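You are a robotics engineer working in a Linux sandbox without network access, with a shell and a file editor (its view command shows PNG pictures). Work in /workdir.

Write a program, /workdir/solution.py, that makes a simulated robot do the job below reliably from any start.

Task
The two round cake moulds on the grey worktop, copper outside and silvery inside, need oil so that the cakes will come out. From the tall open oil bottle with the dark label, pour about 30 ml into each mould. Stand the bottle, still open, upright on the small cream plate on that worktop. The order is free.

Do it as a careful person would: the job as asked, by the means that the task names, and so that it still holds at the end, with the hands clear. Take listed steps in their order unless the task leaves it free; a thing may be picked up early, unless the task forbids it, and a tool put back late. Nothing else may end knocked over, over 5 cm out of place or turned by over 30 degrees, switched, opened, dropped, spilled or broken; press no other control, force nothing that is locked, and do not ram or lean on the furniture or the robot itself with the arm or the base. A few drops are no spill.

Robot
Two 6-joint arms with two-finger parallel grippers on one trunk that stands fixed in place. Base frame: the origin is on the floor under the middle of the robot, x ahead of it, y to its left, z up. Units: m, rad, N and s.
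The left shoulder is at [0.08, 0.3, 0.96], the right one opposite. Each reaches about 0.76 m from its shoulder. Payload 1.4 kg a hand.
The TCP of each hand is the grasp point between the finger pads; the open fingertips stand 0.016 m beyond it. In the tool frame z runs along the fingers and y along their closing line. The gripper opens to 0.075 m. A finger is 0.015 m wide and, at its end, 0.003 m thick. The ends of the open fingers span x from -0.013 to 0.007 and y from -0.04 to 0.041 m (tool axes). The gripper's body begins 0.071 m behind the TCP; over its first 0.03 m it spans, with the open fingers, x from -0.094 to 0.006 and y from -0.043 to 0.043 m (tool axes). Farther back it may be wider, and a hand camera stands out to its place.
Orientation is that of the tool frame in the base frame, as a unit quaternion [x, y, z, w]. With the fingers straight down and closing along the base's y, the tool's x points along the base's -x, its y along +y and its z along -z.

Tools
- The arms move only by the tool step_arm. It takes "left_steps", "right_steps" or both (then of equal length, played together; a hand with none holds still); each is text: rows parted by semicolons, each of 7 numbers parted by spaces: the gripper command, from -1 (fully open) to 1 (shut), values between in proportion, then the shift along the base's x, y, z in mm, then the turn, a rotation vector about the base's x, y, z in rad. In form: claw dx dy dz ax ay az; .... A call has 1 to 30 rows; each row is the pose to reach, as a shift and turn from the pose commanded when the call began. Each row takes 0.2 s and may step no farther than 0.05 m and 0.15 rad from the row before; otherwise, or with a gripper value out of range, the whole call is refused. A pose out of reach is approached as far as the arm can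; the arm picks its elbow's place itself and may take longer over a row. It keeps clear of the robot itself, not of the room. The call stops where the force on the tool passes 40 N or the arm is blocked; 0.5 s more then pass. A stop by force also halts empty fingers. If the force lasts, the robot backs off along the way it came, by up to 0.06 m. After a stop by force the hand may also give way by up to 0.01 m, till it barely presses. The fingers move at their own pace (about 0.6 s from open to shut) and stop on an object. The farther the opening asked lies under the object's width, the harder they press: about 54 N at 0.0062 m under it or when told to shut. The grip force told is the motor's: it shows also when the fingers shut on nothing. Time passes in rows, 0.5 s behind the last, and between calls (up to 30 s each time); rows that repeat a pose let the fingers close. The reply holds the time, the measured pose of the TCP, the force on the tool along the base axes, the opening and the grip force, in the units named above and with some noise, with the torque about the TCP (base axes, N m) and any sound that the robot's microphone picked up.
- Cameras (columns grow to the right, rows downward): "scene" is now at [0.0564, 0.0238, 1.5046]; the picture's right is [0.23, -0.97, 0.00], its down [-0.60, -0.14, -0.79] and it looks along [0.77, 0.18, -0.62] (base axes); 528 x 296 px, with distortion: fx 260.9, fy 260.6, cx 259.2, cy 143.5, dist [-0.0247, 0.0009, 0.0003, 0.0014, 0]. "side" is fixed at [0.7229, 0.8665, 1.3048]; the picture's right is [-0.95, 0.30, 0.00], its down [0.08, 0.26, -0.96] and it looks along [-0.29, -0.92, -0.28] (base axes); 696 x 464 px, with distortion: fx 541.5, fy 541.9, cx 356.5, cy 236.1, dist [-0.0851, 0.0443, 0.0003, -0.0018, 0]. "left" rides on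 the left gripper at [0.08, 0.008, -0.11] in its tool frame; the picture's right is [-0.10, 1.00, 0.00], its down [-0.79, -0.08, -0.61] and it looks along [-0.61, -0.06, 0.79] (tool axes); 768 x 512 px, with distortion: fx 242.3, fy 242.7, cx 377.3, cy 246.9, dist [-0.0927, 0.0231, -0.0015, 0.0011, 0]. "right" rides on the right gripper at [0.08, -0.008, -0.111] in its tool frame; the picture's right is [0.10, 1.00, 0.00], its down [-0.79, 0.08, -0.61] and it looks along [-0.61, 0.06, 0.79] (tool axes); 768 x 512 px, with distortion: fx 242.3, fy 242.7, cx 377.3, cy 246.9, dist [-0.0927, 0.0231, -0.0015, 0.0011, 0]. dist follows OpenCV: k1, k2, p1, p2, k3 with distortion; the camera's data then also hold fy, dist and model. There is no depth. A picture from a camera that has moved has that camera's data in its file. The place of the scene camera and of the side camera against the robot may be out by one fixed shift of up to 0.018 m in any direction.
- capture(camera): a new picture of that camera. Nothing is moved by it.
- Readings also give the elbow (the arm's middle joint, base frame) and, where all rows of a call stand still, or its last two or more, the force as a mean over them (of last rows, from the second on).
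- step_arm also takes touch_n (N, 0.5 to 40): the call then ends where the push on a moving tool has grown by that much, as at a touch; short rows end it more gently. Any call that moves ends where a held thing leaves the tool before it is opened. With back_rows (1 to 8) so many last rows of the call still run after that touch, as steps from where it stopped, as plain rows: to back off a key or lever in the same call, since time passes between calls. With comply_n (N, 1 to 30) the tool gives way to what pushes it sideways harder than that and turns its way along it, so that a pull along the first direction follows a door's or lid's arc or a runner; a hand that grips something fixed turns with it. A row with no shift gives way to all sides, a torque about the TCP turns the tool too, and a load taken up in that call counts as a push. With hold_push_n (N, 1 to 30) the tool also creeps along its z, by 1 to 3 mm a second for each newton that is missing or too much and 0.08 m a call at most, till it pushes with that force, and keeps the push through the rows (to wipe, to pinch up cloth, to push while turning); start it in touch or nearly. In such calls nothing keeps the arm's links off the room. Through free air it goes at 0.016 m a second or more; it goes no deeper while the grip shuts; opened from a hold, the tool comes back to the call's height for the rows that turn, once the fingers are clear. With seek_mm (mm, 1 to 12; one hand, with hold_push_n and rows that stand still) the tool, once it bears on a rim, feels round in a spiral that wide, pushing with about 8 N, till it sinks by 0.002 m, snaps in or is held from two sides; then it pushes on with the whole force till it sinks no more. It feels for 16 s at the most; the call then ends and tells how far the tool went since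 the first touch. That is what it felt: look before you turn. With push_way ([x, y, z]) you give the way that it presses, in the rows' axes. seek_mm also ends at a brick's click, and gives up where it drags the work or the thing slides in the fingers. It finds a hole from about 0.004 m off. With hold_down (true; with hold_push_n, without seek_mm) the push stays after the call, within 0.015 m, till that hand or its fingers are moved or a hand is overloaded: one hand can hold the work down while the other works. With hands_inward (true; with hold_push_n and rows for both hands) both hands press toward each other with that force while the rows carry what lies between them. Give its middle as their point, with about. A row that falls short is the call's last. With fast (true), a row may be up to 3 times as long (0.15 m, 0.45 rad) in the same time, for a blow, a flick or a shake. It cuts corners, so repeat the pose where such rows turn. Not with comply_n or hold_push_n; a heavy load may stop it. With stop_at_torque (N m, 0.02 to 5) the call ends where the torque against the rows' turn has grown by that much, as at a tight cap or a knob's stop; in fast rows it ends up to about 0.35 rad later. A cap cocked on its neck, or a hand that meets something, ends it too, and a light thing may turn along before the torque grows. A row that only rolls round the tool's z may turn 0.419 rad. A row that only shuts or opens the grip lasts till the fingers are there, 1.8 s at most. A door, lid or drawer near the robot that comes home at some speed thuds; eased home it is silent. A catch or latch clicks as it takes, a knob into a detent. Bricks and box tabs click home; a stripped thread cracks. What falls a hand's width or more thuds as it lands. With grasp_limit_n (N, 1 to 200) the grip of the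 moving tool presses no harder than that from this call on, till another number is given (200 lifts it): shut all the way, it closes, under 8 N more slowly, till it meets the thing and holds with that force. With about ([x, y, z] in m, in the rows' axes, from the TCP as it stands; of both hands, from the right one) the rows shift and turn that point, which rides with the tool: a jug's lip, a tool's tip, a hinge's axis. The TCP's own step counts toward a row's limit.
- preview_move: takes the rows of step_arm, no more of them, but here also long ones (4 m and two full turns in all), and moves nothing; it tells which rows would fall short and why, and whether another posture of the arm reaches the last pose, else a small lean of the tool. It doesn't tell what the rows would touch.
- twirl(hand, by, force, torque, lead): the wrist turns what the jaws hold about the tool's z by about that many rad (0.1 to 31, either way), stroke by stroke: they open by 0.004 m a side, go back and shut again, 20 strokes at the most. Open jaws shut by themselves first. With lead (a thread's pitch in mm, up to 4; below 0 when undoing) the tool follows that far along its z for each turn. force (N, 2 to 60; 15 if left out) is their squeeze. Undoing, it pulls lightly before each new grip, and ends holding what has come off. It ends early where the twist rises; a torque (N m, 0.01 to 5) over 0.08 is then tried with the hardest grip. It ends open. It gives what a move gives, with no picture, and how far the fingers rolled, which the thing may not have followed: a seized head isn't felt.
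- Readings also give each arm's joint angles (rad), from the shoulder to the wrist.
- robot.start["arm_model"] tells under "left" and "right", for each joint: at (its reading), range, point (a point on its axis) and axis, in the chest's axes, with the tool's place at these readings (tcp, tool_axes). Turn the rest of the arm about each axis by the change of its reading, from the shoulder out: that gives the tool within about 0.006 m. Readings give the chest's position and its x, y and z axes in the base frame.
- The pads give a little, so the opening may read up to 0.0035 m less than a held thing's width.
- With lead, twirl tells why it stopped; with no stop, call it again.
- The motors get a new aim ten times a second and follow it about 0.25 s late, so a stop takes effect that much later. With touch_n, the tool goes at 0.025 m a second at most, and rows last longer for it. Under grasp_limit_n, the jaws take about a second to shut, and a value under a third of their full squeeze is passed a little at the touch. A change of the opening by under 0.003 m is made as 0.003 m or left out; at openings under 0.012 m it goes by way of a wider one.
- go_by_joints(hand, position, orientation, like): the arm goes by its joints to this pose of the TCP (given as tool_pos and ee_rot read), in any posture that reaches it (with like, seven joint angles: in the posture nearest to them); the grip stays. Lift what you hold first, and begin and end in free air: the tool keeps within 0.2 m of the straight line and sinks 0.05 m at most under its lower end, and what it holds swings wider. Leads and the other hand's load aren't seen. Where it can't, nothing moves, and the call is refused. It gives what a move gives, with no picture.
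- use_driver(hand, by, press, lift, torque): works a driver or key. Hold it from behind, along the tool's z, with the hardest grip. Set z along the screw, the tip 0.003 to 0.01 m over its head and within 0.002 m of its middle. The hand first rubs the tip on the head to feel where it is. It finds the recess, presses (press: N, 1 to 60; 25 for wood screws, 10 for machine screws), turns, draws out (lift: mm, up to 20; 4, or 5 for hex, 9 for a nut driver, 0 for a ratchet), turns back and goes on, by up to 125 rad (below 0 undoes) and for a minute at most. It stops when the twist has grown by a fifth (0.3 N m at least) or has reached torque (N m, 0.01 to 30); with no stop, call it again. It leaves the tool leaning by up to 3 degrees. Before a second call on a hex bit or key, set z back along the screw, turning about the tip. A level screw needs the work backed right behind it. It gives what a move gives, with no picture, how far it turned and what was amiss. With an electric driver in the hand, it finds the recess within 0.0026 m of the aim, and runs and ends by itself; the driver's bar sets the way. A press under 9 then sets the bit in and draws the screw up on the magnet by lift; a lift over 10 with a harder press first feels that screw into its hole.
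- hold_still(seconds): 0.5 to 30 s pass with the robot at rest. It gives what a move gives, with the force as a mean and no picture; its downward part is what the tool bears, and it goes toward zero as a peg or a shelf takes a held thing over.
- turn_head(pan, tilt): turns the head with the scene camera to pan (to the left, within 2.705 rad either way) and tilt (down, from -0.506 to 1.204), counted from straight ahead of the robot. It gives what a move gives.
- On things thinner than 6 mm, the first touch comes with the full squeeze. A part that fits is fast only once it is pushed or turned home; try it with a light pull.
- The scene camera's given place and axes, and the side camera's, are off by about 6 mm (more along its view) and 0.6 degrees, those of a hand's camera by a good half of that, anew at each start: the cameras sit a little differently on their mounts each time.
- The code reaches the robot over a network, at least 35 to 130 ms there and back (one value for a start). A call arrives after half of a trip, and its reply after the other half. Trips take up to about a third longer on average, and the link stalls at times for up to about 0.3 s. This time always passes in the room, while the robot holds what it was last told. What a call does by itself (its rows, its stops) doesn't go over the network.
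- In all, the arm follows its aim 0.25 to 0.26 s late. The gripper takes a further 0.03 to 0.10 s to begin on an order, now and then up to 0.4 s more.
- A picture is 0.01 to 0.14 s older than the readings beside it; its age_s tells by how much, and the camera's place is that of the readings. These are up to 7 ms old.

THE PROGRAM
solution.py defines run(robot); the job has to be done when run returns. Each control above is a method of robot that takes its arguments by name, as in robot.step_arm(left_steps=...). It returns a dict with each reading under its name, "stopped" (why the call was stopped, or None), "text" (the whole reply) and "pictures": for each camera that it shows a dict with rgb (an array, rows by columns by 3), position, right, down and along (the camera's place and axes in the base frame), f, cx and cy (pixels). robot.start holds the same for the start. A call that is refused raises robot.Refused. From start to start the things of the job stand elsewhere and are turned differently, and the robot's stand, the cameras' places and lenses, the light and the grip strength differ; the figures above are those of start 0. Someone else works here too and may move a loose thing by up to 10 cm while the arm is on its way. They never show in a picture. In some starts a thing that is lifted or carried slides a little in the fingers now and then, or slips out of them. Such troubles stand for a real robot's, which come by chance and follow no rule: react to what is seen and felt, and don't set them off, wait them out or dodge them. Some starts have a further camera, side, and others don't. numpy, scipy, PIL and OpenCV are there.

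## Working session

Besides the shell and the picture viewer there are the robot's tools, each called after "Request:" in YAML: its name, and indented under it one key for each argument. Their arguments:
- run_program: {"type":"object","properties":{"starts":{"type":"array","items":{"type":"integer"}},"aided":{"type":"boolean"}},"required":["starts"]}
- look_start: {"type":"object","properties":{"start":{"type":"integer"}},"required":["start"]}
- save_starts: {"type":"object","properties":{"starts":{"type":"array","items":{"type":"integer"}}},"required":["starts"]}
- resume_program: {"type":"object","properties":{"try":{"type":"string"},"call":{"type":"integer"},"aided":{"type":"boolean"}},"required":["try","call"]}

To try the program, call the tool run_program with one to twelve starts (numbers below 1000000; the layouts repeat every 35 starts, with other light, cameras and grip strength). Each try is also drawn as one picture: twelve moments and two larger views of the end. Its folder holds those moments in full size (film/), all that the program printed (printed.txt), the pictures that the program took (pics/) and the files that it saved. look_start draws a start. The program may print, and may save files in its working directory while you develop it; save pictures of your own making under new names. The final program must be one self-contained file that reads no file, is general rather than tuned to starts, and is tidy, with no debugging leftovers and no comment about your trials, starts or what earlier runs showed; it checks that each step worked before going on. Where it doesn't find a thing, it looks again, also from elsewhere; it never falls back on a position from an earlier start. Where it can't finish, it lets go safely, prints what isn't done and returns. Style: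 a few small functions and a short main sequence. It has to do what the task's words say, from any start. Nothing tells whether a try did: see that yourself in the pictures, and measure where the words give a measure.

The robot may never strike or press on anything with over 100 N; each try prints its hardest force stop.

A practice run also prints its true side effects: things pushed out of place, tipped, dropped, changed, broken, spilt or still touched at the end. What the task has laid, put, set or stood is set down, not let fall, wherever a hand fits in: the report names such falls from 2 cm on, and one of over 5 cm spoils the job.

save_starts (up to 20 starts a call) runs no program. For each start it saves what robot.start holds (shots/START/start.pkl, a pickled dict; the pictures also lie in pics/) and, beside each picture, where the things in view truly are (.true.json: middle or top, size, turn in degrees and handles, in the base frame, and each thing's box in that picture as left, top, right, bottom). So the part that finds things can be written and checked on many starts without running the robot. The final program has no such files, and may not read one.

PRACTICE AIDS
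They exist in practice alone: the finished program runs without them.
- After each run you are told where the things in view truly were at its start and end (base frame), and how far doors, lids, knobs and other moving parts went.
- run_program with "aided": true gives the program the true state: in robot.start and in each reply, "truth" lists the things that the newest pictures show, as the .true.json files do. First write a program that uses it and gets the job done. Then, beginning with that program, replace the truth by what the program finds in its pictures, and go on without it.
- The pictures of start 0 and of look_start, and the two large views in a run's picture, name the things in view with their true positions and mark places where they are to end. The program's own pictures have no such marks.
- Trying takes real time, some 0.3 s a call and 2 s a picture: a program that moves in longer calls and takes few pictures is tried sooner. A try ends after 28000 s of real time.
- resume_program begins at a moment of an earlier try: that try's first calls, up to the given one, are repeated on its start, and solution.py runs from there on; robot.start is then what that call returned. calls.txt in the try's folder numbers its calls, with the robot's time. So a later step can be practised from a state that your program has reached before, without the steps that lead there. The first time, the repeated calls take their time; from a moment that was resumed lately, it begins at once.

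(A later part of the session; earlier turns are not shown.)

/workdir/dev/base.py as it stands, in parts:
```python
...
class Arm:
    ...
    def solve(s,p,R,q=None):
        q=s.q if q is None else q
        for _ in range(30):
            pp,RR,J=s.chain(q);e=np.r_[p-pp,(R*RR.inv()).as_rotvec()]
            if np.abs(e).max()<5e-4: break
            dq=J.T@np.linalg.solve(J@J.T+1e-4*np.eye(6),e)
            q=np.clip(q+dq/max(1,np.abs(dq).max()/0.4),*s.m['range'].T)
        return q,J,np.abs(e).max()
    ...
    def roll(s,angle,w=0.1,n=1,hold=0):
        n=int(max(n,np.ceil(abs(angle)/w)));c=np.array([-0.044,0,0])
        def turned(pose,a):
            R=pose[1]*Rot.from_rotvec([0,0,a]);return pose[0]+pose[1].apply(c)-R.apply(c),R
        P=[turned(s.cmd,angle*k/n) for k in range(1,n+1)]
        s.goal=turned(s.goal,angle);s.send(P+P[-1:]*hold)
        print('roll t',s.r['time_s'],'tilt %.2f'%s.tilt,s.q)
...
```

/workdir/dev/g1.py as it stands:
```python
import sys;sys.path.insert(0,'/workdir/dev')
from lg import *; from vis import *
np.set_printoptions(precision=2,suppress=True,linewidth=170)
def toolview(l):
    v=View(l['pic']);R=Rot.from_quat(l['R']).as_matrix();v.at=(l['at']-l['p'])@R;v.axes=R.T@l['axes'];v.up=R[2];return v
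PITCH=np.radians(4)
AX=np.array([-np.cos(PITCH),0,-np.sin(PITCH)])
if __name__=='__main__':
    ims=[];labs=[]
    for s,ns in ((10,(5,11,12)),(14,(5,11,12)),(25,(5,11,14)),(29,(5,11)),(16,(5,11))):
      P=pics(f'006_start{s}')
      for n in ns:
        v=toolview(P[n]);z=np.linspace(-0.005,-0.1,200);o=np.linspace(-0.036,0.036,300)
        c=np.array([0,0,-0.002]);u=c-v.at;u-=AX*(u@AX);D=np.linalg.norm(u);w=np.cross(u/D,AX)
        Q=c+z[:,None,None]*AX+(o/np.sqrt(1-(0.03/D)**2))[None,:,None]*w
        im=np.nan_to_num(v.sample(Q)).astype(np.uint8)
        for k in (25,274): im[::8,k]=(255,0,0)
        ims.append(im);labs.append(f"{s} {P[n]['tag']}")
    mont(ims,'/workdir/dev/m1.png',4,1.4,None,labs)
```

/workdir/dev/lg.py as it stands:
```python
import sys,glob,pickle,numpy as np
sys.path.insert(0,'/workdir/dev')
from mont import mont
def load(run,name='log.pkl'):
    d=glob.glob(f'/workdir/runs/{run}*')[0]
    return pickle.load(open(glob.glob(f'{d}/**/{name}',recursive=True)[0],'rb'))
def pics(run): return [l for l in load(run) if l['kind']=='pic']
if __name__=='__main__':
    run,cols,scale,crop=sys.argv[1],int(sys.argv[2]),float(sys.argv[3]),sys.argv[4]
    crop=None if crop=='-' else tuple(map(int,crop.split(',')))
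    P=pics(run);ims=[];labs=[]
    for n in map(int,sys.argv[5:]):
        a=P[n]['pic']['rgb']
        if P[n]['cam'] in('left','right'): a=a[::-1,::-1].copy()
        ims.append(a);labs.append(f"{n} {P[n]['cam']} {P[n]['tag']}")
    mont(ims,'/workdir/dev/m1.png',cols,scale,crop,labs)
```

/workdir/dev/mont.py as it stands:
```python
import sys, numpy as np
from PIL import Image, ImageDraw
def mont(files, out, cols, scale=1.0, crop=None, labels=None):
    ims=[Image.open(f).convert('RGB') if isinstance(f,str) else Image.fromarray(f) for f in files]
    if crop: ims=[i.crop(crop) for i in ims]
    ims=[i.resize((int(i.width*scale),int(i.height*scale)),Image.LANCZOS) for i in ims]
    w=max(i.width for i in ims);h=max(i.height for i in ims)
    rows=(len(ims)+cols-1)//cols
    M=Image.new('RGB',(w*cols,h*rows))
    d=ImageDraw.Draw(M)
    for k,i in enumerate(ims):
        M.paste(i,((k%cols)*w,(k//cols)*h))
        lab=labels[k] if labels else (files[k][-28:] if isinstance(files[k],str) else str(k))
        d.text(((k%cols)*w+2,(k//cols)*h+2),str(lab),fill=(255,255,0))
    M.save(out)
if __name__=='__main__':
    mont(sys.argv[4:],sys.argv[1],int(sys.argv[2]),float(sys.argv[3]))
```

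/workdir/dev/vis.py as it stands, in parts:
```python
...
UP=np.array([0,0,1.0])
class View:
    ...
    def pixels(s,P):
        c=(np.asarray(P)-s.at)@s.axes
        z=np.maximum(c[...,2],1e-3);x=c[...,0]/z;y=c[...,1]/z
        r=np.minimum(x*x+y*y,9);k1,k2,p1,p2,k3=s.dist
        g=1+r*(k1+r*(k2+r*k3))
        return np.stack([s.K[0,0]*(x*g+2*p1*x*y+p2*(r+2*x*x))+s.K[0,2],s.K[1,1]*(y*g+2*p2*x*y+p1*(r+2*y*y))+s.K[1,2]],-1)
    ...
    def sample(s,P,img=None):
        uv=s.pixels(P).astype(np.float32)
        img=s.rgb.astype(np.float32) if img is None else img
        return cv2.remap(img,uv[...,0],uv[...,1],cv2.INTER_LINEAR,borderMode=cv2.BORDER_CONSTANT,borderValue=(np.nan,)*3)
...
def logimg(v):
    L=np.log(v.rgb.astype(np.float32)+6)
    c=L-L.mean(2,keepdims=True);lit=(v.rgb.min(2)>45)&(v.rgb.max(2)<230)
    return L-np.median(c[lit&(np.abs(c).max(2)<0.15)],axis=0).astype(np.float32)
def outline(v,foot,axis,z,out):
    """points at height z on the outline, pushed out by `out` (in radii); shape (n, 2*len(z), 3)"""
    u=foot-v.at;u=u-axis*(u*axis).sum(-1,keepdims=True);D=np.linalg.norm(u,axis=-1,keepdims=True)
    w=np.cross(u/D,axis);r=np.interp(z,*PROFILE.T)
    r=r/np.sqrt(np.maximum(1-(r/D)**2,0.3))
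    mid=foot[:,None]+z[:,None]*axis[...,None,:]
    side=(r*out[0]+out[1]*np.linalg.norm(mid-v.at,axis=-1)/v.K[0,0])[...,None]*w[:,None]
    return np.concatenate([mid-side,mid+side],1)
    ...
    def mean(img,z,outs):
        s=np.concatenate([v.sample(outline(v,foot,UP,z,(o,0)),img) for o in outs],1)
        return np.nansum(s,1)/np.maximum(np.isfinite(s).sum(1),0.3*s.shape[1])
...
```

```bash
cd /workdir; cat > dev/g2.py <<'E'
from g1 import *
from scipy.ndimage import gaussian_filter1d
RB=0.031
def hough(v,L,c,ax):
    u=c-v.at;u-=ax*(u@ax);D=np.linalg.norm(u);w=np.cross(u/D,ax)/np.sqrt(1-(RB/D)**2)
    z=np.linspace(-0.008,-0.09,60);step=0.0001
    out=[]
    for side in(-1,1):
        o=RB+np.arange(-90,91)*step
        S=v.sample(c+z[:,None,None]*ax+side*o[None,:,None]*w,L)
        G=np.nan_to_num(np.tanh(np.abs(S[:,6:]-S[:,:-6]).mean(-1)/0.15));o=o[3:-3]
        sl=np.arange(-30,31);t=np.linspace(-0.5,0.5,len(z))
        Hh=np.array([np.mean([np.roll(g,-int(round(k*f))) for g,f in zip(G,t)],0) for k in sl])
        out.append((Hh,o,sl))
    return out
if __name__=='__main__':
    import matplotlib;matplotlib.use('Agg');import matplotlib.pyplot as plt
    fig,A=plt.subplots(5,2,figsize=(15,11))
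    for row,(s,ns) in zip(A,((10,(5,7,8,11,12,16)),(14,(5,7,8,11,12,16)),(25,(5,7,8,11,14,16)),(29,(5,7,8,11)),(16,(5,7,8,11)))):
      P=pics(f'006_start{s}')
      for n in ns:
        v=toolview(P[n])
        for a,(Hh,o,sl) in zip(row,hough(v,logimg(v),np.array([0,0,-0.002]),AX)):
            k=(Hh**4).sum(1).argmax();a.plot(o*1000,Hh[k],label=f'{n} sl {sl[k]}')
      for a in row: a.legend(fontsize=7);a.set_title(str(s),fontsize=8)
    plt.tight_layout();plt.savefig('/workdir/dev/m1.png',dpi=90)
E
cd dev; python g2.py
```

```text
Traceback (most recent call last):
  File "/workdir/dev/g2.py", line 17, in <module>
    import matplotlib;matplotlib.use('Agg');import matplotlib.pyplot as plt
    ^^^^^^^^^^^^^^^^^
ModuleNotFoundError: No module named 'matplotlib'
```

View /workdir/dev/m1.png

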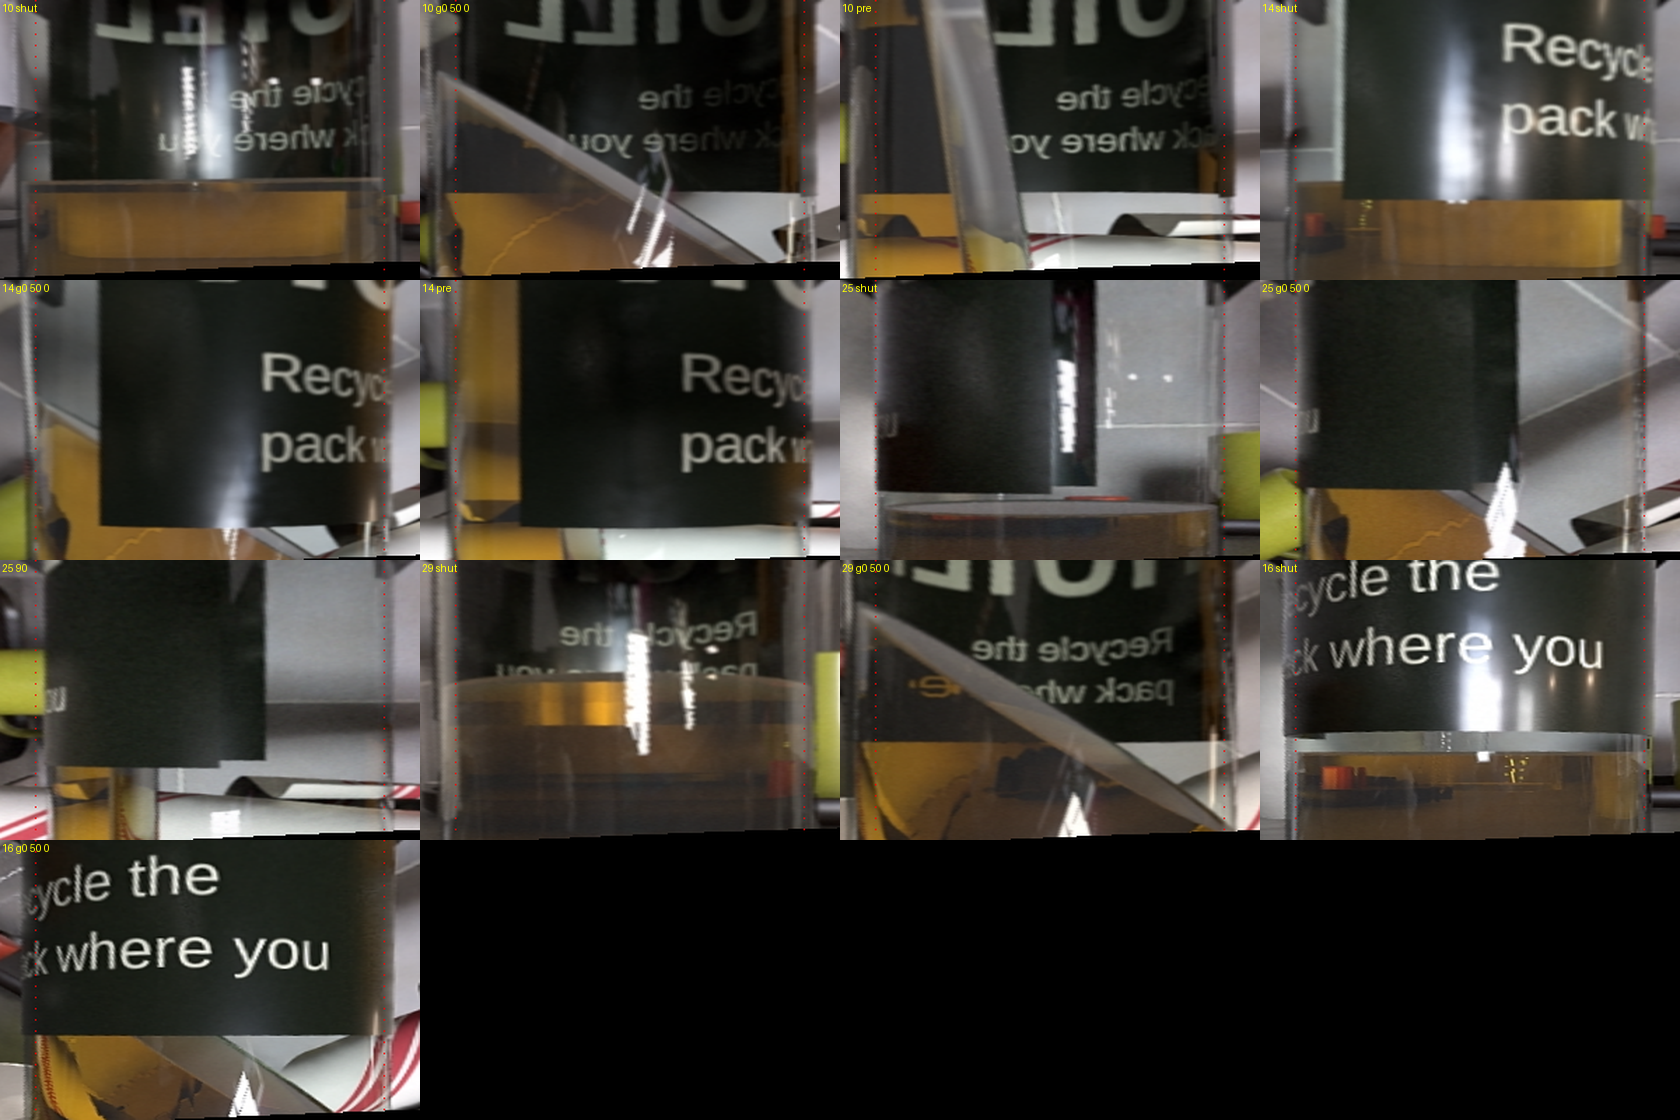

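```bash
cd /workdir/dev; cat > plot.py <<'E'
import numpy as np,cv2
COL=[(200,0,0),(0,140,0),(0,0,220),(0,140,220),(180,0,180),(150,150,0),(0,0,0),(120,120,120)]
def panel(curves,title='',w=600,h=200,xl=None,yl=None,dots=False):
    im=np.full((h,w,3),255,np.uint8)
    X=np.concatenate([c[0] for c in curves]);Y=np.concatenate([c[1] for c in curves])
    xl=xl or (np.nanmin(X),np.nanmax(X));yl=yl or (np.nanmin(Y),np.nanmax(Y))
    f=lambda x,y:np.stack([35+(np.array(x)-xl[0])/(xl[1]-xl[0]+1e-12)*(w-45),h-18-(np.nan_to_num(np.array(y,float))-yl[0])/(yl[1]-yl[0]+1e-12)*(h-30)],-1).round().astype(np.int32)
    def ticks(a,b):
        s=10**np.floor(np.log10((b-a)/4+1e-12));s*=min([k for k in(1,2,5,10) if (b-a)/(s*k)<=10]);return np.arange(np.ceil(a/s)*s,b,s)
    for x in ticks(*xl):
        p=f([x,x],yl);cv2.polylines(im,[p],0,(225,)*3);cv2.putText(im,'%g'%round(x,6),(p[0,0]-8,h-4),0,0.35,(0,0,0))
    for y in ticks(*yl):
        p=f(xl,[y,y]);cv2.polylines(im,[p],0,(225,)*3);cv2.putText(im,'%g'%round(y,6),(0,p[0,1]+3),0,0.35,(0,0,0))
    for k,c in enumerate(curves):
        if dots:
            for p in f(c[0],c[1]): cv2.circle(im,tuple(map(int,p)),2,COL[k%8],-1)
        else: cv2.polylines(im,[f(c[0],c[1])],0,COL[k%8],1,cv2.LINE_AA)
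        if len(c)>2: cv2.putText(im,c[2],(w-90,12+11*k),0,0.35,COL[k%8])
    cv2.putText(im,title,(40,10),0,0.4,(0,0,0));return im
def show(ims,cols):
    ims=ims+[np.full_like(ims[0],255)]*(-len(ims)%cols)
    cv2.imwrite('/workdir/dev/m1.png',np.vstack([np.hstack(ims[i:i+cols]) for i in range(0,len(ims),cols)]))
E
python - <<'E'
from g2 import *;from plot import *
ims=[]
for s,ns in ((10,(5,7,8,11,12,16)),(14,(5,7,8,11,12,16)),(25,(5,7,8,11,14,16)),(29,(5,7,8,11)),(16,(5,7,8,11))):
  P=pics(f'006_start{s}');C=[[],[]]
  for n in ns:
    v=toolview(P[n])
    for a,(Hh,o,sl) in zip(C,hough(v,logimg(v),np.array([0,0,-0.002]),AX)):
        k=(Hh**4).sum(1).argmax();a.append((o*1000,Hh[k],f'{n} sl {sl[k]}'))
  ims+=[panel(c,str(s),yl=(0,1)) for c in C]
show(ims,2)
E
```

```text
(no output)
```

View /workdir/dev/m1.png

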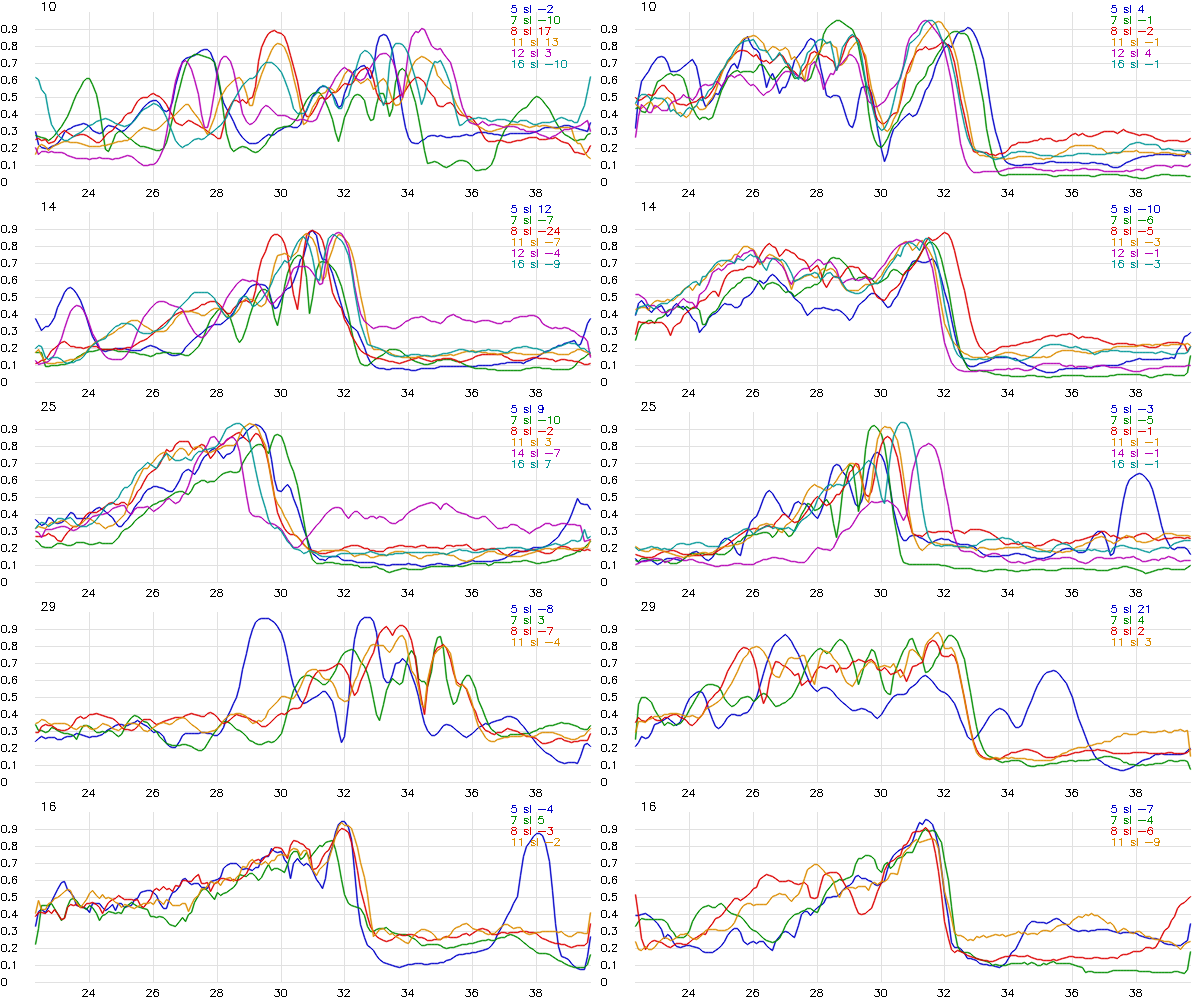

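```bash
cd /workdir/dev; cat > held.py <<'E'
from vis import *
RB,RI=0.031,0.029
LABEL=np.array([0.053,0.187]);WRAP=np.radians(95)
def unit(a): return a/np.linalg.norm(a,axis=-1,keepdims=True)
def facing(v,foot,axis):
    u=v.at-foot;u=u-axis*(u@axis);return unit(u),np.cross(axis,unit(u)),np.linalg.norm(u)
def wall(v,foot,axis,a,z,r=RB):
    u,w,_=facing(v,foot,axis);a,z=np.broadcast_arrays(a,z)
    return foot+r*(np.cos(a)[...,None]*u+np.sin(a)[...,None]*w)+z[...,None]*axis
def fit_sides(v,L,foot,axis,z0,z1,reach=0.007):
    u,w,D=facing(v,foot,axis);w=w/np.sqrt(1-(RB/D)**2);px=D/v.K[0,0]/4
    n=int(reach/px)+16;o=RB+px*np.arange(-n,n+1);z=np.linspace(z0,z1,60);t=np.linspace(-0.5,0.5,60);slopes=np.arange(-20,21)
    normals=[];sc=[]
    for side in(-1,1):
        S=v.sample(foot+z[:,None,None]*axis+side*o[:,None]*w,L)
        G=np.nan_to_num(np.tanh(np.abs(np.roll(S,3,1)-np.roll(S,-3,1)).mean(-1)/0.15))
        G=cv2.blur(G,(3,1))-cv2.blur(np.roll(G,-10,1),(7,1))
        Hh=np.array([G[np.arange(60)[:,None],np.arange(16,len(o)-16)+np.rint(k*t).astype(int)[:,None]].mean(0) for k in slopes])
        k,i=np.unravel_index(Hh.argmax(),Hh.shape);sc.append(Hh.max())
        ends=foot+z[[0,-1],None]*axis+side*(o[i+16]+px*slopes[k]*t[[0,-1]])[:,None]*w-v.at
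        normals.append(unit(np.cross(*ends)))
    a=unit(np.cross(*normals));a*=np.sign(a@axis)
    c=v.at+np.linalg.solve(np.array([*normals,a]),[RB*np.sign(m@(foot-v.at)) for m in normals]+[a@(foot-v.at)])
    return c,a,min(sc)
def label_score(v,g,foot,axis,phi,lo,hi=None):
    D=facing(v,foot,axis)[2];px=1.2*D/v.K[0,0]
    a=phi[...,None]+np.linspace(-WRAP,WRAP,48);wt=np.abs(np.cos(a)-RB/D)
    step=lambda A,Z,dA,dZ:np.nan_to_num(np.tanh((v.sample(wall(v,foot,axis,A+dA,Z+dZ),g)-v.sample(wall(v,foot,axis,A-dA,Z-dZ),g))/0.5))
    s=(step(a,lo[...,None],0,-px)*wt).mean(-1)
    if hi is not None: s+=(step(a,hi[...,None],0,px)*wt).mean(-1)
    return s
def oil_score(v,L,foot,axis,up,levels):
    C=np.tanh(np.clip(L[...,0]-L[...,2],0,None)/0.8)
    a=np.linspace(-1.05,1.05,90);rim=wall(v,foot,axis,a,0,RI+0.0007)-foot
    P=foot+rim+(levels[:,None]-rim@up/(axis@up))[...,None]*axis
    u=facing(v,foot,axis)[0];d=unit(up-u*(up@u))
    f=lambda k:np.nan_to_num(v.sample(P-k*d,C)-v.sample(P+k*d,C))
    return (f(0.0004)+0.5*f(0.001)).mean(1),P
E
cat > g3.py <<'E'
from g1 import *;from held import *
def wview(l):
    v=View(l['pic']);v.at=l['at'];v.axes=l['axes'];return v
for s in (10,14,25,29,16,8):
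    P=pics(f'006_start{s}')
    for n in (2,3):
        v=wview(P[n]);L=logimg(v);b=[t for t in P[n]['truth'] if t['name']=='oil bottle'][0];f=np.r_[b['centre'][:2],0.89]
        c,a,sc=fit_sides(v,L,f,UP,0.03,0.2 if n==2 else 0.11,0.012)
        c1=c+a*0.08;c1[2]=0.89
        ph,lo,hi=[x.ravel() for x in np.meshgrid(np.radians(np.arange(0,360,10)),np.arange(0.04,0.07,0.001),np.arange(0.12,0.15,0.001))]
        hi=hi+lo;g=L.mean(2)
        S=np.concatenate([label_score(v,g,c1,UP,ph[k:k+9000],lo[k:k+9000],hi[k:k+9000]) for k in range(0,len(ph),9000)]);k=S.argmax()
        u=facing(v,f,UP)[0];tr=(b['yaw']-90-np.degrees(np.arctan2(u[1],u[0])))%360
        print(s,n,'err',(c1-f)*1000,'ax',np.degrees(a[:2]),'%.2f'%sc,'phi %.0f true %.0f'%(np.degrees(ph[k]),tr),'lo %.3f len %.3f'%(lo[k],hi[k]-lo[k]),'%.2f'%S[k])
E
python g3.py
```

```text
10 2 err [2.7  1.34 0.  ] ax [ 0.48 -0.26] 0.65 phi 200 true 152 lo 0.058 len 0.133 1.17
10 3 err [ 0.58 -1.84  0.  ] ax [2.19 1.1 ] 0.73 phi 190 true 150 lo 0.059 len 0.131 1.17
14 2 err [-0.25  0.99  0.  ] ax [-2.45 -1.15] 0.56 phi 30 true 71 lo 0.054 len 0.136 0.50
14 3 err [-8.88 -2.25  0.  ] ax [5.74 1.43] 0.47 phi 340 true 69 lo 0.055 len 0.129 0.43
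25 2 err [-2.57 -0.55  0.  ] ax [1.63 0.28] 0.62 phi 260 true 260 lo 0.052 len 0.133 0.66
25 3 err [ 0.56 -1.63  0.  ] ax [1.97 0.08] 0.68 phi 260 true 261 lo 0.051 len 0.135 0.59
29 2 err [-12.68   0.06   0.  ] ax [-1.14 -0.58] 0.69 phi 190 true 183 lo 0.067 len 0.132 0.63
29 3 err [ 6.18 -0.08  0.  ] ax [-2.59 -0.87] 0.46 phi 160 true 187 lo 0.069 len 0.139 0.59
16 2 err [-7.12  1.86  0.  ] ax [-2.88 -0.49] 0.81 phi 330 true 347 lo 0.062 len 0.137 0.89
16 3 err [-9.17 -1.08  0.  ] ax [-2.45 -0.39] 0.76 phi 320 true 348 lo 0.063 len 0.135 0.85
8 2 err [20.02 -0.09  0.  ] ax [-4.74  0.49] 0.44 phi 330 true 42 lo 0.060 len 0.147 0.59
8 3 err [-34.85  -3.11   0.  ] ax [-5.08 -0.32] 0.50 phi 270 true 39 lo 0.061 len 0.123 0.22
```

```bash
cd /workdir/dev; python - <<'E'
import re
s=open('held.py').read()
s=s.replace("reach=0.007):","reach=0.007,skew=20):").replace("slopes=np.arange(-20,21)","slopes=np.arange(-skew,skew+1)").replace("np.radians(95)","np.radians(100)")
s=s.replace("""    if hi is not None: s+=(step(a,hi[...,None],0,px)*wt).mean(-1)
""","""    if hi is not None:
        s+=(step(a,hi[...,None],0,px)*wt).mean(-1)
        z=lo[...,None]+(hi-lo)[...,None]*np.linspace(0.05,0.95,12)
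        for k in(0,-1): s+=0.7*wt[...,k]*step(a[...,k,None],z,0.09*(1 if k else -1),0).mean(-1)
""")
open('held.py','w').write(s)
s=open('g3.py').read()
s=s.replace("0.012)","0.012,0)").replace("np.arange(0.12,0.15,0.001)","np.arange(0.128,0.141,0.001)").replace("0.04,0.07,","0.04,0.075,")
open('g3.py','w').write(s)
E
python g3.py; python lg.py 006_start8 2 2 250,120,520,512 2 3
```

```text
10 2 err [1.93 0.95 0.  ] ax [-0. -0.] 0.63 phi 230 true 152 lo 0.058 len 0.132 1.27
10 3 err [ 0.68 -1.75  0.  ] ax [-0. -0.] 0.69 phi 150 true 150 lo 0.059 len 0.131 1.32
14 2 err [-1.73  0.3   0.  ] ax [-0. -0.] 0.51 phi 70 true 71 lo 0.050 len 0.139 1.42
14 3 err [-10.71  -2.47   0.  ] ax [-0. -0.] 0.45 phi 70 true 69 lo 0.052 len 0.131 1.38
25 2 err [-1.59 -0.39  0.  ] ax [-0. -0.] 0.60 phi 260 true 260 lo 0.051 len 0.135 1.79
25 3 err [ 0.21 -1.64  0.  ] ax [-0.  0.] 0.68 phi 260 true 261 lo 0.051 len 0.135 1.67
29 2 err [-14.43  -0.64   0.  ] ax [-0. -0.] 0.68 phi 140 true 183 lo 0.057 len 0.140 1.01
29 3 err [6.63 0.07 0.  ] ax [-0.  0.] 0.46 phi 220 true 187 lo 0.073 len 0.136 1.10
16 2 err [-8.84  1.57  0.  ] ax [-0. -0.] 0.81 phi 60 true 347 lo 0.061 len 0.136 1.30
16 3 err [-8.12 -0.83  0.  ] ax [-0.  0.] 0.76 phi 290 true 348 lo 0.063 len 0.136 1.56
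8 2 err [9.98 0.45 0.  ] ax [-0. -0.] 0.32 phi 290 true 42 lo 0.068 len 0.135 1.15
8 3 err [-16.05  -3.78   0.  ] ax [-0.  0.] 0.37 phi 60 true 39 lo 0.054 len 0.134 1.08
```

View /workdir/dev/m1.png

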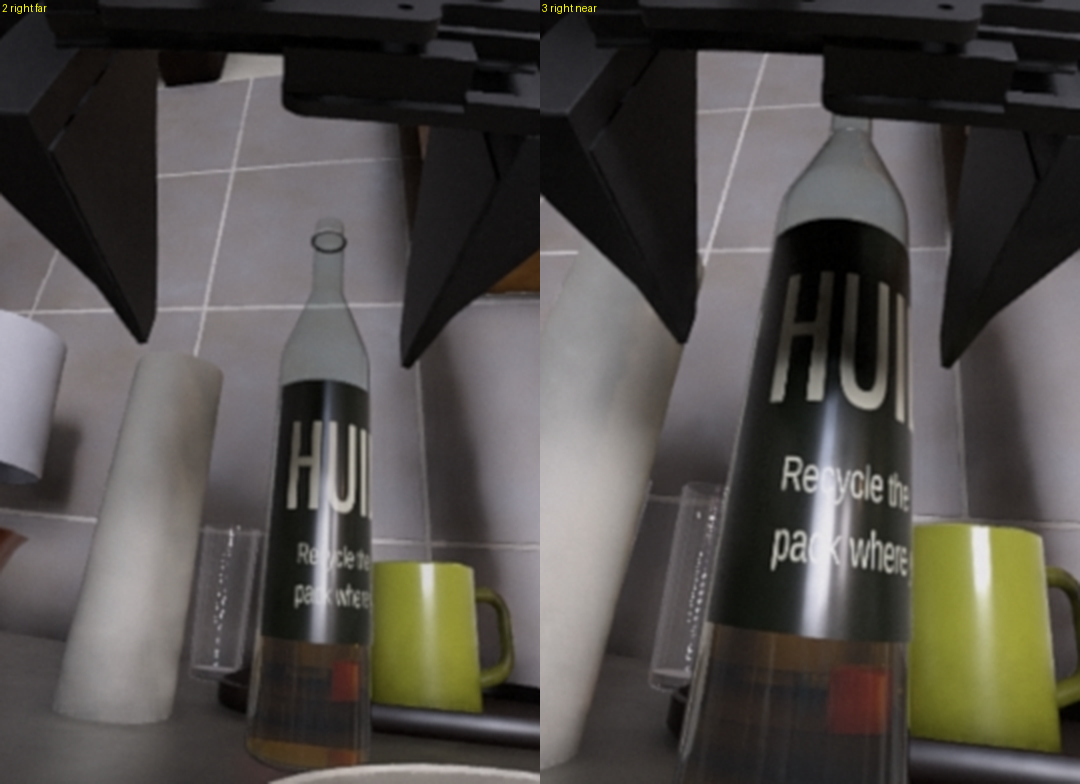

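```bash
cd /workdir/dev; cat >> held.py <<'E'
def label_fit(v,L,foot,axis,shifts,top=0.3):
    """label's azimuth and the bottle's shift along its axis, by the dark region"""
    u,w,D=facing(v,foot,axis);h=(v.at-foot)@axis
    a,z=[x.ravel() for x in np.meshgrid(np.linspace(-1.1,1.1,23),np.arange(0.02,0.24,0.002))]
    P=wall(v,foot,axis,a,z);red=v.sample(P[None],L)[0,:,0];c=(P-v.at)@v.axes
    ok=np.isfinite(red)&(c[:,1]<top*c[:,2]);a,z,red=a[ok],z[ok],red[ok]
    dx,dy=RB*np.cos(a)-D,RB*np.sin(a);t=(D*D-RB*RB)/(dx*dx+dy*dy)
    af,zf=np.arctan2(t*dy,D+t*dx),h+t*(z-h)
    lo,hi=np.percentile(red,20),np.percentile(L[...,0],75)
    dark=np.tanh((0.55*lo+0.45*hi-red)/0.3)
    phis=np.radians(np.arange(0,360,10))
    S=np.array([(((np.cos(a-phis[:,None])>np.cos(WRAP))&(np.abs(z-s-LABEL.mean())<0.067))|((np.cos(af-phis[:,None])>np.cos(WRAP))&(np.abs(zf-s-LABEL.mean())<0.067)))@dark for s in shifts])/len(a)
    i,k=np.unravel_index(S.argmax(),S.shape)
    return phis[k],shifts[i],S.max(),hi-lo
def label_edge(v,L,foot,axis,phi,z,sign=1,up=None,level=None):
    D=facing(v,foot,axis)[2];px=sign*0.8*D/v.K[0,0]*np.ones_like(z)
    a=phi+np.linspace(-WRAP,WRAP,80);wt=np.abs(np.cos(a)-RB/D)
    f=lambda k:v.sample(wall(v,foot,axis,a,(z+k*px)[:,None]),L)[...,0]
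    return (np.nan_to_num(np.tanh((f(-1)-f(1))/1.0))*wt).mean(-1)
E
cat > g4.py <<'E'
from g1 import *;from held import *
H=0.127
def gauge(l,dbg=None):
    v=toolview(l);L=logimg(v);foot=np.array([0,0,-0.002])-H*AX
    foot,ax,sc=fit_sides(v,L,foot,AX,H-0.09,H-0.008)
    phi,s,ls,con=label_fit(v,L,foot,ax,np.arange(-0.09,0.03,0.001))
    z=LABEL[0]+s+np.arange(-0.004,0.004,0.00005);e=label_edge(v,L,foot,ax,phi,z);s2=z[e.argmax()]-LABEL[0]
    foot=foot+s2*ax
    lv=np.arange(0.0,0.1,0.0001);o,P=oil_score(v,L,foot,ax,v.up,lv);k=o.argmax()
    second=o[np.abs(lv-lv[k])>0.004].max()
    tcp=foot+ax*((-foot)@ax)
    txt='%-10s sc %.2f y %5.1f z %5.1f roll %5.2f pit %5.2f phi %3.0f s %5.1f %5.2f e %.2f tilt %5.1f  V %5.1f o %.2f/%.2f'%(l['tag'],sc,tcp[1]*1e3,tcp[2]*1e3,np.degrees(ax[1]),np.degrees(np.arctan2(-ax[2],-ax[0])),np.degrees(phi),s*1e3,s2*1e3,e.max(),np.degrees(np.arccos(ax@v.up)),lv[k]*np.pi*RI**2*1e6,o[k],second)
    if dbg is not None:
        im=cv2.resize(v.rgb,None,fx=2,fy=2)
        for Q,c in ((P[k][::3],(255,0,0)),(wall(v,foot,ax,phi+np.linspace(-WRAP,WRAP,30),LABEL[0]),(0,255,0)),(outline(v,foot[None],ax,np.linspace(0.03,0.13,15),(1,0))[0],(0,255,255))):
            for p in v.pixels(Q): cv2.circle(im,tuple(np.rint(p*2+0.5).astype(int).tolist()),1,c,-1)
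        dbg.append(im[::-1,::-1].copy())
    return txt
if __name__=='__main__':
  for s in sys.argv[1:]:
    print('start',s)
    for l in pics(f'006_start{s}')[5:]:
        if l['cam']=='right' and l['tag'][:2] not in('90','po'): print(gauge(l),[t['tilt'] for t in l['truth'] if t['name']=='oil bottle'])
E
sed -i 's/^PROFILE=.*/PROFILE=np.array([[0,0.028],[0.005,0.031],[0.21,0.031],[0.225,0.0295],[0.24,0.025],[0.255,0.018],[0.27,0.0125],[0.338,0.012]])/' vis.py
python g4.py 10 14 25 29 16
```

```text
start 10
shut       sc 0.62 y  -0.4 z  -7.8 roll  0.21 pit  3.32 phi 150 s   8.0  8.75 e 0.22 tilt   1.0  V 129.5 o 0.49/0.09 [0]
lifted     sc 0.50 y  -1.7 z  -0.8 roll  0.71 pit  6.57 phi 200 s   7.0  6.90 e 0.25 tilt   2.1  V 133.2 o 0.51/0.18 [0]
g0 0 0     sc 0.57 y  -0.3 z  -9.9 roll  0.03 pit  5.13 phi 150 s   7.0  8.70 e 0.36 tilt   2.5  V 127.6 o 0.58/0.12 [1]
g0 35 0    sc 0.46 y  -1.2 z  -0.5 roll -0.16 pit  2.63 phi 190 s  13.0 10.80 e 0.03 tilt  34.2  V 126.0 o 0.50/0.06 [35]
g0 50 -5   sc 0.66 y   0.4 z -10.9 roll  0.13 pit  5.68 phi 150 s   5.0  2.75 e 0.32 tilt  49.1  V 156.1 o 0.17/0.04 [49]
g0 50 5    sc 0.40 y   0.2 z -10.4 roll  0.34 pit  6.86 phi 150 s   3.0  2.45 e 0.28 tilt  50.2  V 153.5 o 0.11/0.04 [51]
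g0 50 0    sc 0.42 y   0.3 z -10.3 roll -0.04 pit  4.69 phi 150 s   4.0  3.30 e 0.30 tilt  49.1  V 153.0 o 0.23/0.06 [49]
pre        sc 0.45 y   0.4 z  -7.4 roll -0.21 pit  2.30 phi 110 s   5.0  3.80 e 0.44 tilt  85.0  V  11.1 o 0.01/0.01 [86]
g1 50 0    sc 0.37 y   0.6 z -10.4 roll  0.00 pit  4.97 phi 150 s   3.0  3.10 e 0.35 tilt  50.1  V 137.9 o 0.18/0.04 [50]
g1 35 0    sc 0.38 y  -1.2 z  -0.1 roll  0.01 pit  2.65 phi 190 s  17.0 19.85 e 0.04 tilt  35.1  V  85.9 o 0.32/0.06 [35]
g1 20 0    sc 0.46 y  -3.0 z   7.3 roll -0.20 pit  3.82 phi 190 s  14.0 10.20 e 0.06 tilt  19.5  V 108.9 o 0.35/0.05 [20]
pre        sc 0.40 y   0.0 z  -7.4 roll -0.26 pit  2.04 phi 110 s   6.0  3.85 e 0.42 tilt  85.0  V 201.6 o 0.02/0.01 [86]
g2 50 0    sc 0.36 y  -1.0 z  -6.9 roll -0.14 pit  4.13 phi 160 s   1.0  0.05 e 0.36 tilt  49.8  V 100.1 o 0.22/0.04 [50]
g2 35 0    sc 0.37 y   0.6 z -13.5 roll -0.11 pit  2.94 phi 150 s   1.0  0.80 e 0.28 tilt  35.0  V 111.8 o 0.19/0.04 [35]
g2 20 0    sc 0.46 y  -1.1 z  -6.6 roll -0.13 pit  2.86 phi 190 s   5.0  1.00 e 0.20 tilt  19.0  V 103.8 o 0.33/0.04 [19]
start 14
shut       sc 0.56 y  -0.7 z  -3.7 roll -0.65 pit  3.81 phi  60 s  29.0 25.20 e 0.04 tilt   0.4  V  77.9 o 0.51/0.11 [0]
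lifted     sc 0.47 y   0.0 z  -4.9 roll -0.40 pit  4.92 phi  70 s  29.0 25.05 e 0.03 tilt   0.0  V  78.5 o 0.54/0.11 [1]
g0 0 0     sc 0.56 y  -0.3 z  -5.4 roll -0.15 pit  5.56 phi 120 s  29.0 25.00 e 0.02 tilt   3.2  V  60.8 o 0.40/0.18 [2]
g0 35 0    sc 0.63 y  -0.1 z  -7.0 roll  0.49 pit  7.17 phi 120 s  25.0 26.20 e 0.02 tilt  34.5  V  55.5 o 0.30/0.06 [34]
g0 50 -5   sc 0.60 y   0.2 z  -6.1 roll  0.10 pit  5.88 phi 120 s  24.0 20.00 e 0.04 tilt  48.8  V  72.7 o 0.19/0.03 [49]
g0 50 5    sc 0.58 y   0.0 z  -5.6 roll  0.04 pit  5.25 phi  70 s -11.0 -9.85 e 0.17 tilt  48.7  V 151.7 o 0.17/0.03 [49]
g0 50 0    sc 0.63 y   0.3 z  -5.8 roll  0.15 pit  5.73 phi 120 s  21.0 19.35 e 0.07 tilt  48.9  V  74.5 o 0.19/0.03 [49]
pre        sc 0.54 y   0.1 z  -4.9 roll -0.04 pit  4.94 phi  70 s -11.0 -10.15 e 0.19 tilt  85.9  V 242.3 o 0.01/0.01 [86]
g1 50 0    sc 0.64 y   0.2 z  -5.8 roll  0.15 pit  5.72 phi 120 s  24.0 20.00 e 0.05 tilt  50.0  V  72.4 o 0.18/0.04 [50]
g1 35 0    sc 0.59 y   0.5 z  -6.6 roll  0.58 pit  7.19 phi 120 s  25.0 26.30 e 0.02 tilt  35.6  V  55.2 o 0.28/0.06 [35]
g1 20 0    sc 0.72 y  -0.1 z  -6.5 roll  0.07 pit  6.52 phi 120 s  29.0 31.50 e 0.03 tilt  19.9  V  42.3 o 0.31/0.11 [20]
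pre        sc 0.64 y   0.3 z  -4.2 roll  0.12 pit  4.16 phi  70 s -11.0 -9.85 e 0.21 tilt  85.1  V   0.0 o 0.02/0.01 [85]
g2 50 0    sc 0.64 y  -0.1 z  -6.1 roll  0.19 pit  5.88 phi  70 s -11.0 -9.20 e 0.16 tilt  50.0  V 116.3 o 0.25/0.03 [50]
g2 35 0    sc 0.60 y  -0.0 z  -5.9 roll  0.01 pit  5.88 phi 120 s  28.0 31.15 e 0.04 tilt  35.0  V   9.2 o 0.32/0.05 [35]
g2 20 0    sc 0.71 y  -0.1 z  -6.0 roll -0.00 pit  6.20 phi 120 s  29.0 31.50 e 0.03 tilt  19.6  V   7.9 o 0.38/0.06 [20]
start 25
shut       sc 0.51 y   0.3 z   0.7 roll  0.09 pit  5.16 phi 260 s  -3.0 -2.10 e 0.18 tilt   1.0  V 123.9 o 0.49/0.14 [0]
lifted     sc 0.65 y   0.1 z   1.3 roll  0.05 pit  5.00 phi 260 s  -3.0 -1.95 e 0.20 tilt   0.6  V 123.4 o 0.66/0.05 [0]
g0 0 0     sc 0.72 y   0.3 z  -0.3 roll  0.10 pit  6.35 phi 280 s  -1.0 -1.00 e 0.14 tilt   4.6  V 120.7 o 0.70/0.07 [2]
g0 35 0    sc 0.56 y  -0.2 z   2.3 roll  0.13 pit  4.17 phi 260 s  -2.0 -3.90 e 0.15 tilt  34.9  V 131.0 o 0.19/0.07 [35]
g0 50 -5   sc 0.56 y  -0.4 z   2.2 roll  0.22 pit  3.84 phi 260 s   0.0 -3.10 e 0.17 tilt  49.6  V 130.8 o 0.10/0.06 [50]
g0 50 5    sc 0.64 y  -0.4 z   2.2 roll -0.18 pit  3.99 phi 260 s  -2.0 -1.05 e 0.19 tilt  49.8  V 125.0 o 0.11/0.04 [50]
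g0 50 0    sc 0.62 y  -0.6 z   2.9 roll -0.29 pit  3.49 phi 260 s  -2.0 -3.20 e 0.19 tilt  49.1  V 131.6 o 0.12/0.04 [50]
pre        sc 0.60 y  -1.2 z   1.0 roll  0.24 pit  4.68 phi 260 s  -1.0  0.00 e 0.20 tilt  86.4  V 258.4 o 0.01/0.01 [86]
g1 50 0    sc 0.63 y  -1.0 z   3.5 roll -0.18 pit  2.83 phi 260 s  -2.0 -2.80 e 0.20 tilt  49.7  V 130.3 o 0.10/0.03 [50]
g1 35 0    sc 0.64 y  -0.3 z   1.7 roll  0.13 pit  4.17 phi 260 s   0.0 -3.70 e 0.15 tilt  35.6  V 132.1 o 0.17/0.07 [35]
g1 20 0    sc 0.74 y  -0.1 z   1.8 roll  0.13 pit  4.17 phi 260 s  -2.0 -3.90 e 0.14 tilt  20.4  V 130.8 o 0.41/0.10 [20]
pre        sc 0.63 y  -0.7 z   0.9 roll  0.28 pit  4.84 phi 260 s   0.0  0.25 e 0.20 tilt  85.6  V  98.0 o 0.01/0.01 [85]
g2 50 0    sc 0.65 y  -1.0 z   3.2 roll -0.29 pit  3.49 phi 260 s   0.0 -2.95 e 0.19 tilt  49.8  V 114.9 o 0.19/0.04 [50]
g2 35 0    sc 0.61 y  -0.1 z   2.3 roll  0.13 pit  4.17 phi 260 s  -2.0 -3.70 e 0.14 tilt  35.2  V 114.1 o 0.34/0.02 [35]
g2 20 0    sc 0.74 y  -0.1 z   2.5 roll  0.01 pit  3.67 phi 260 s  -2.0 -3.85 e 0.18 tilt  20.4  V 114.1 o 0.57/0.03 [20]
start 29
shut       sc 0.50 y  -0.6 z -12.4 roll  1.68 pit  4.17 phi 320 s  29.0 31.00 e 0.05 tilt   1.4  V 110.4 o 0.18/0.09 [0]
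lifted     sc 0.50 y   0.9 z -10.6 roll  0.95 pit  5.95 phi 320 s  29.0 25.00 e 0.06 tilt   7.5  V 122.1 o 0.25/0.11 [10]
g0 0 0     sc 0.40 y   0.7 z -12.2 roll  0.51 pit  6.25 phi 320 s  29.0 31.45 e 0.07 tilt   8.8  V 101.7 o 0.36/0.16 [11]
g0 35 0    sc 0.46 y   0.3 z -10.9 roll -0.24 pit  4.93 phi 190 s   8.0  7.80 e 0.26 tilt  35.8  V 164.9 o 0.27/0.07 [36]
g0 50 -5   sc 0.48 y   0.9 z -11.9 roll  0.48 pit  5.69 phi 160 s   7.0  7.65 e 0.38 tilt  49.0  V 165.1 o 0.32/0.03 [49]
g0 50 5    sc 0.49 y   1.0 z -11.7 roll  0.27 pit  4.99 phi 180 s   8.0  7.80 e 0.25 tilt  53.5  V 175.7 o 0.13/0.07 [53]
g0 50 0    sc 0.48 y   0.8 z -12.6 roll  0.22 pit  6.07 phi 190 s   7.0  7.15 e 0.35 tilt  50.1  V 164.3 o 0.28/0.05 [50]
start 16
shut       sc 0.77 y  -0.2 z  -5.9 roll -0.26 pit  5.58 phi 320 s  29.0 32.60 e 0.09 tilt   1.7  V  62.6 o 0.53/0.12 [0]
lifted     sc 0.57 y  -0.1 z  -5.5 roll -0.43 pit  5.57 phi 320 s  29.0 32.90 e 0.10 tilt   7.2  V  61.3 o 0.43/0.07 [9]
g0 0 0     sc 0.53 y  -0.4 z  -4.6 roll -0.21 pit  5.01 phi 310 s  29.0 32.30 e 0.11 tilt  10.6  V  62.1 o 0.45/0.28 [11]
g0 35 0    sc 0.62 y  -0.2 z  -5.7 roll -0.29 pit  5.43 phi 310 s  11.0  9.30 e 0.24 tilt  36.1  V 124.4 o 0.42/0.10 [37]
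g0 50 -5   sc 0.54 y  -0.3 z  -5.9 roll -0.21 pit  5.44 phi 310 s   3.0  3.65 e 0.24 tilt  49.2  V 125.0 o 0.14/0.07 [49]
g0 50 5    sc 0.62 y  -0.5 z  -6.4 roll -0.52 pit  6.00 phi 310 s   3.0  3.90 e 0.20 tilt  52.1  V 123.9 o 0.10/0.10 [53]
g0 50 0    sc 0.57 y  -0.4 z  -6.0 roll -0.43 pit  5.57 phi 310 s   3.0  3.60 e 0.23 tilt  49.6  V 124.2 o 0.11/0.04 [50]
```

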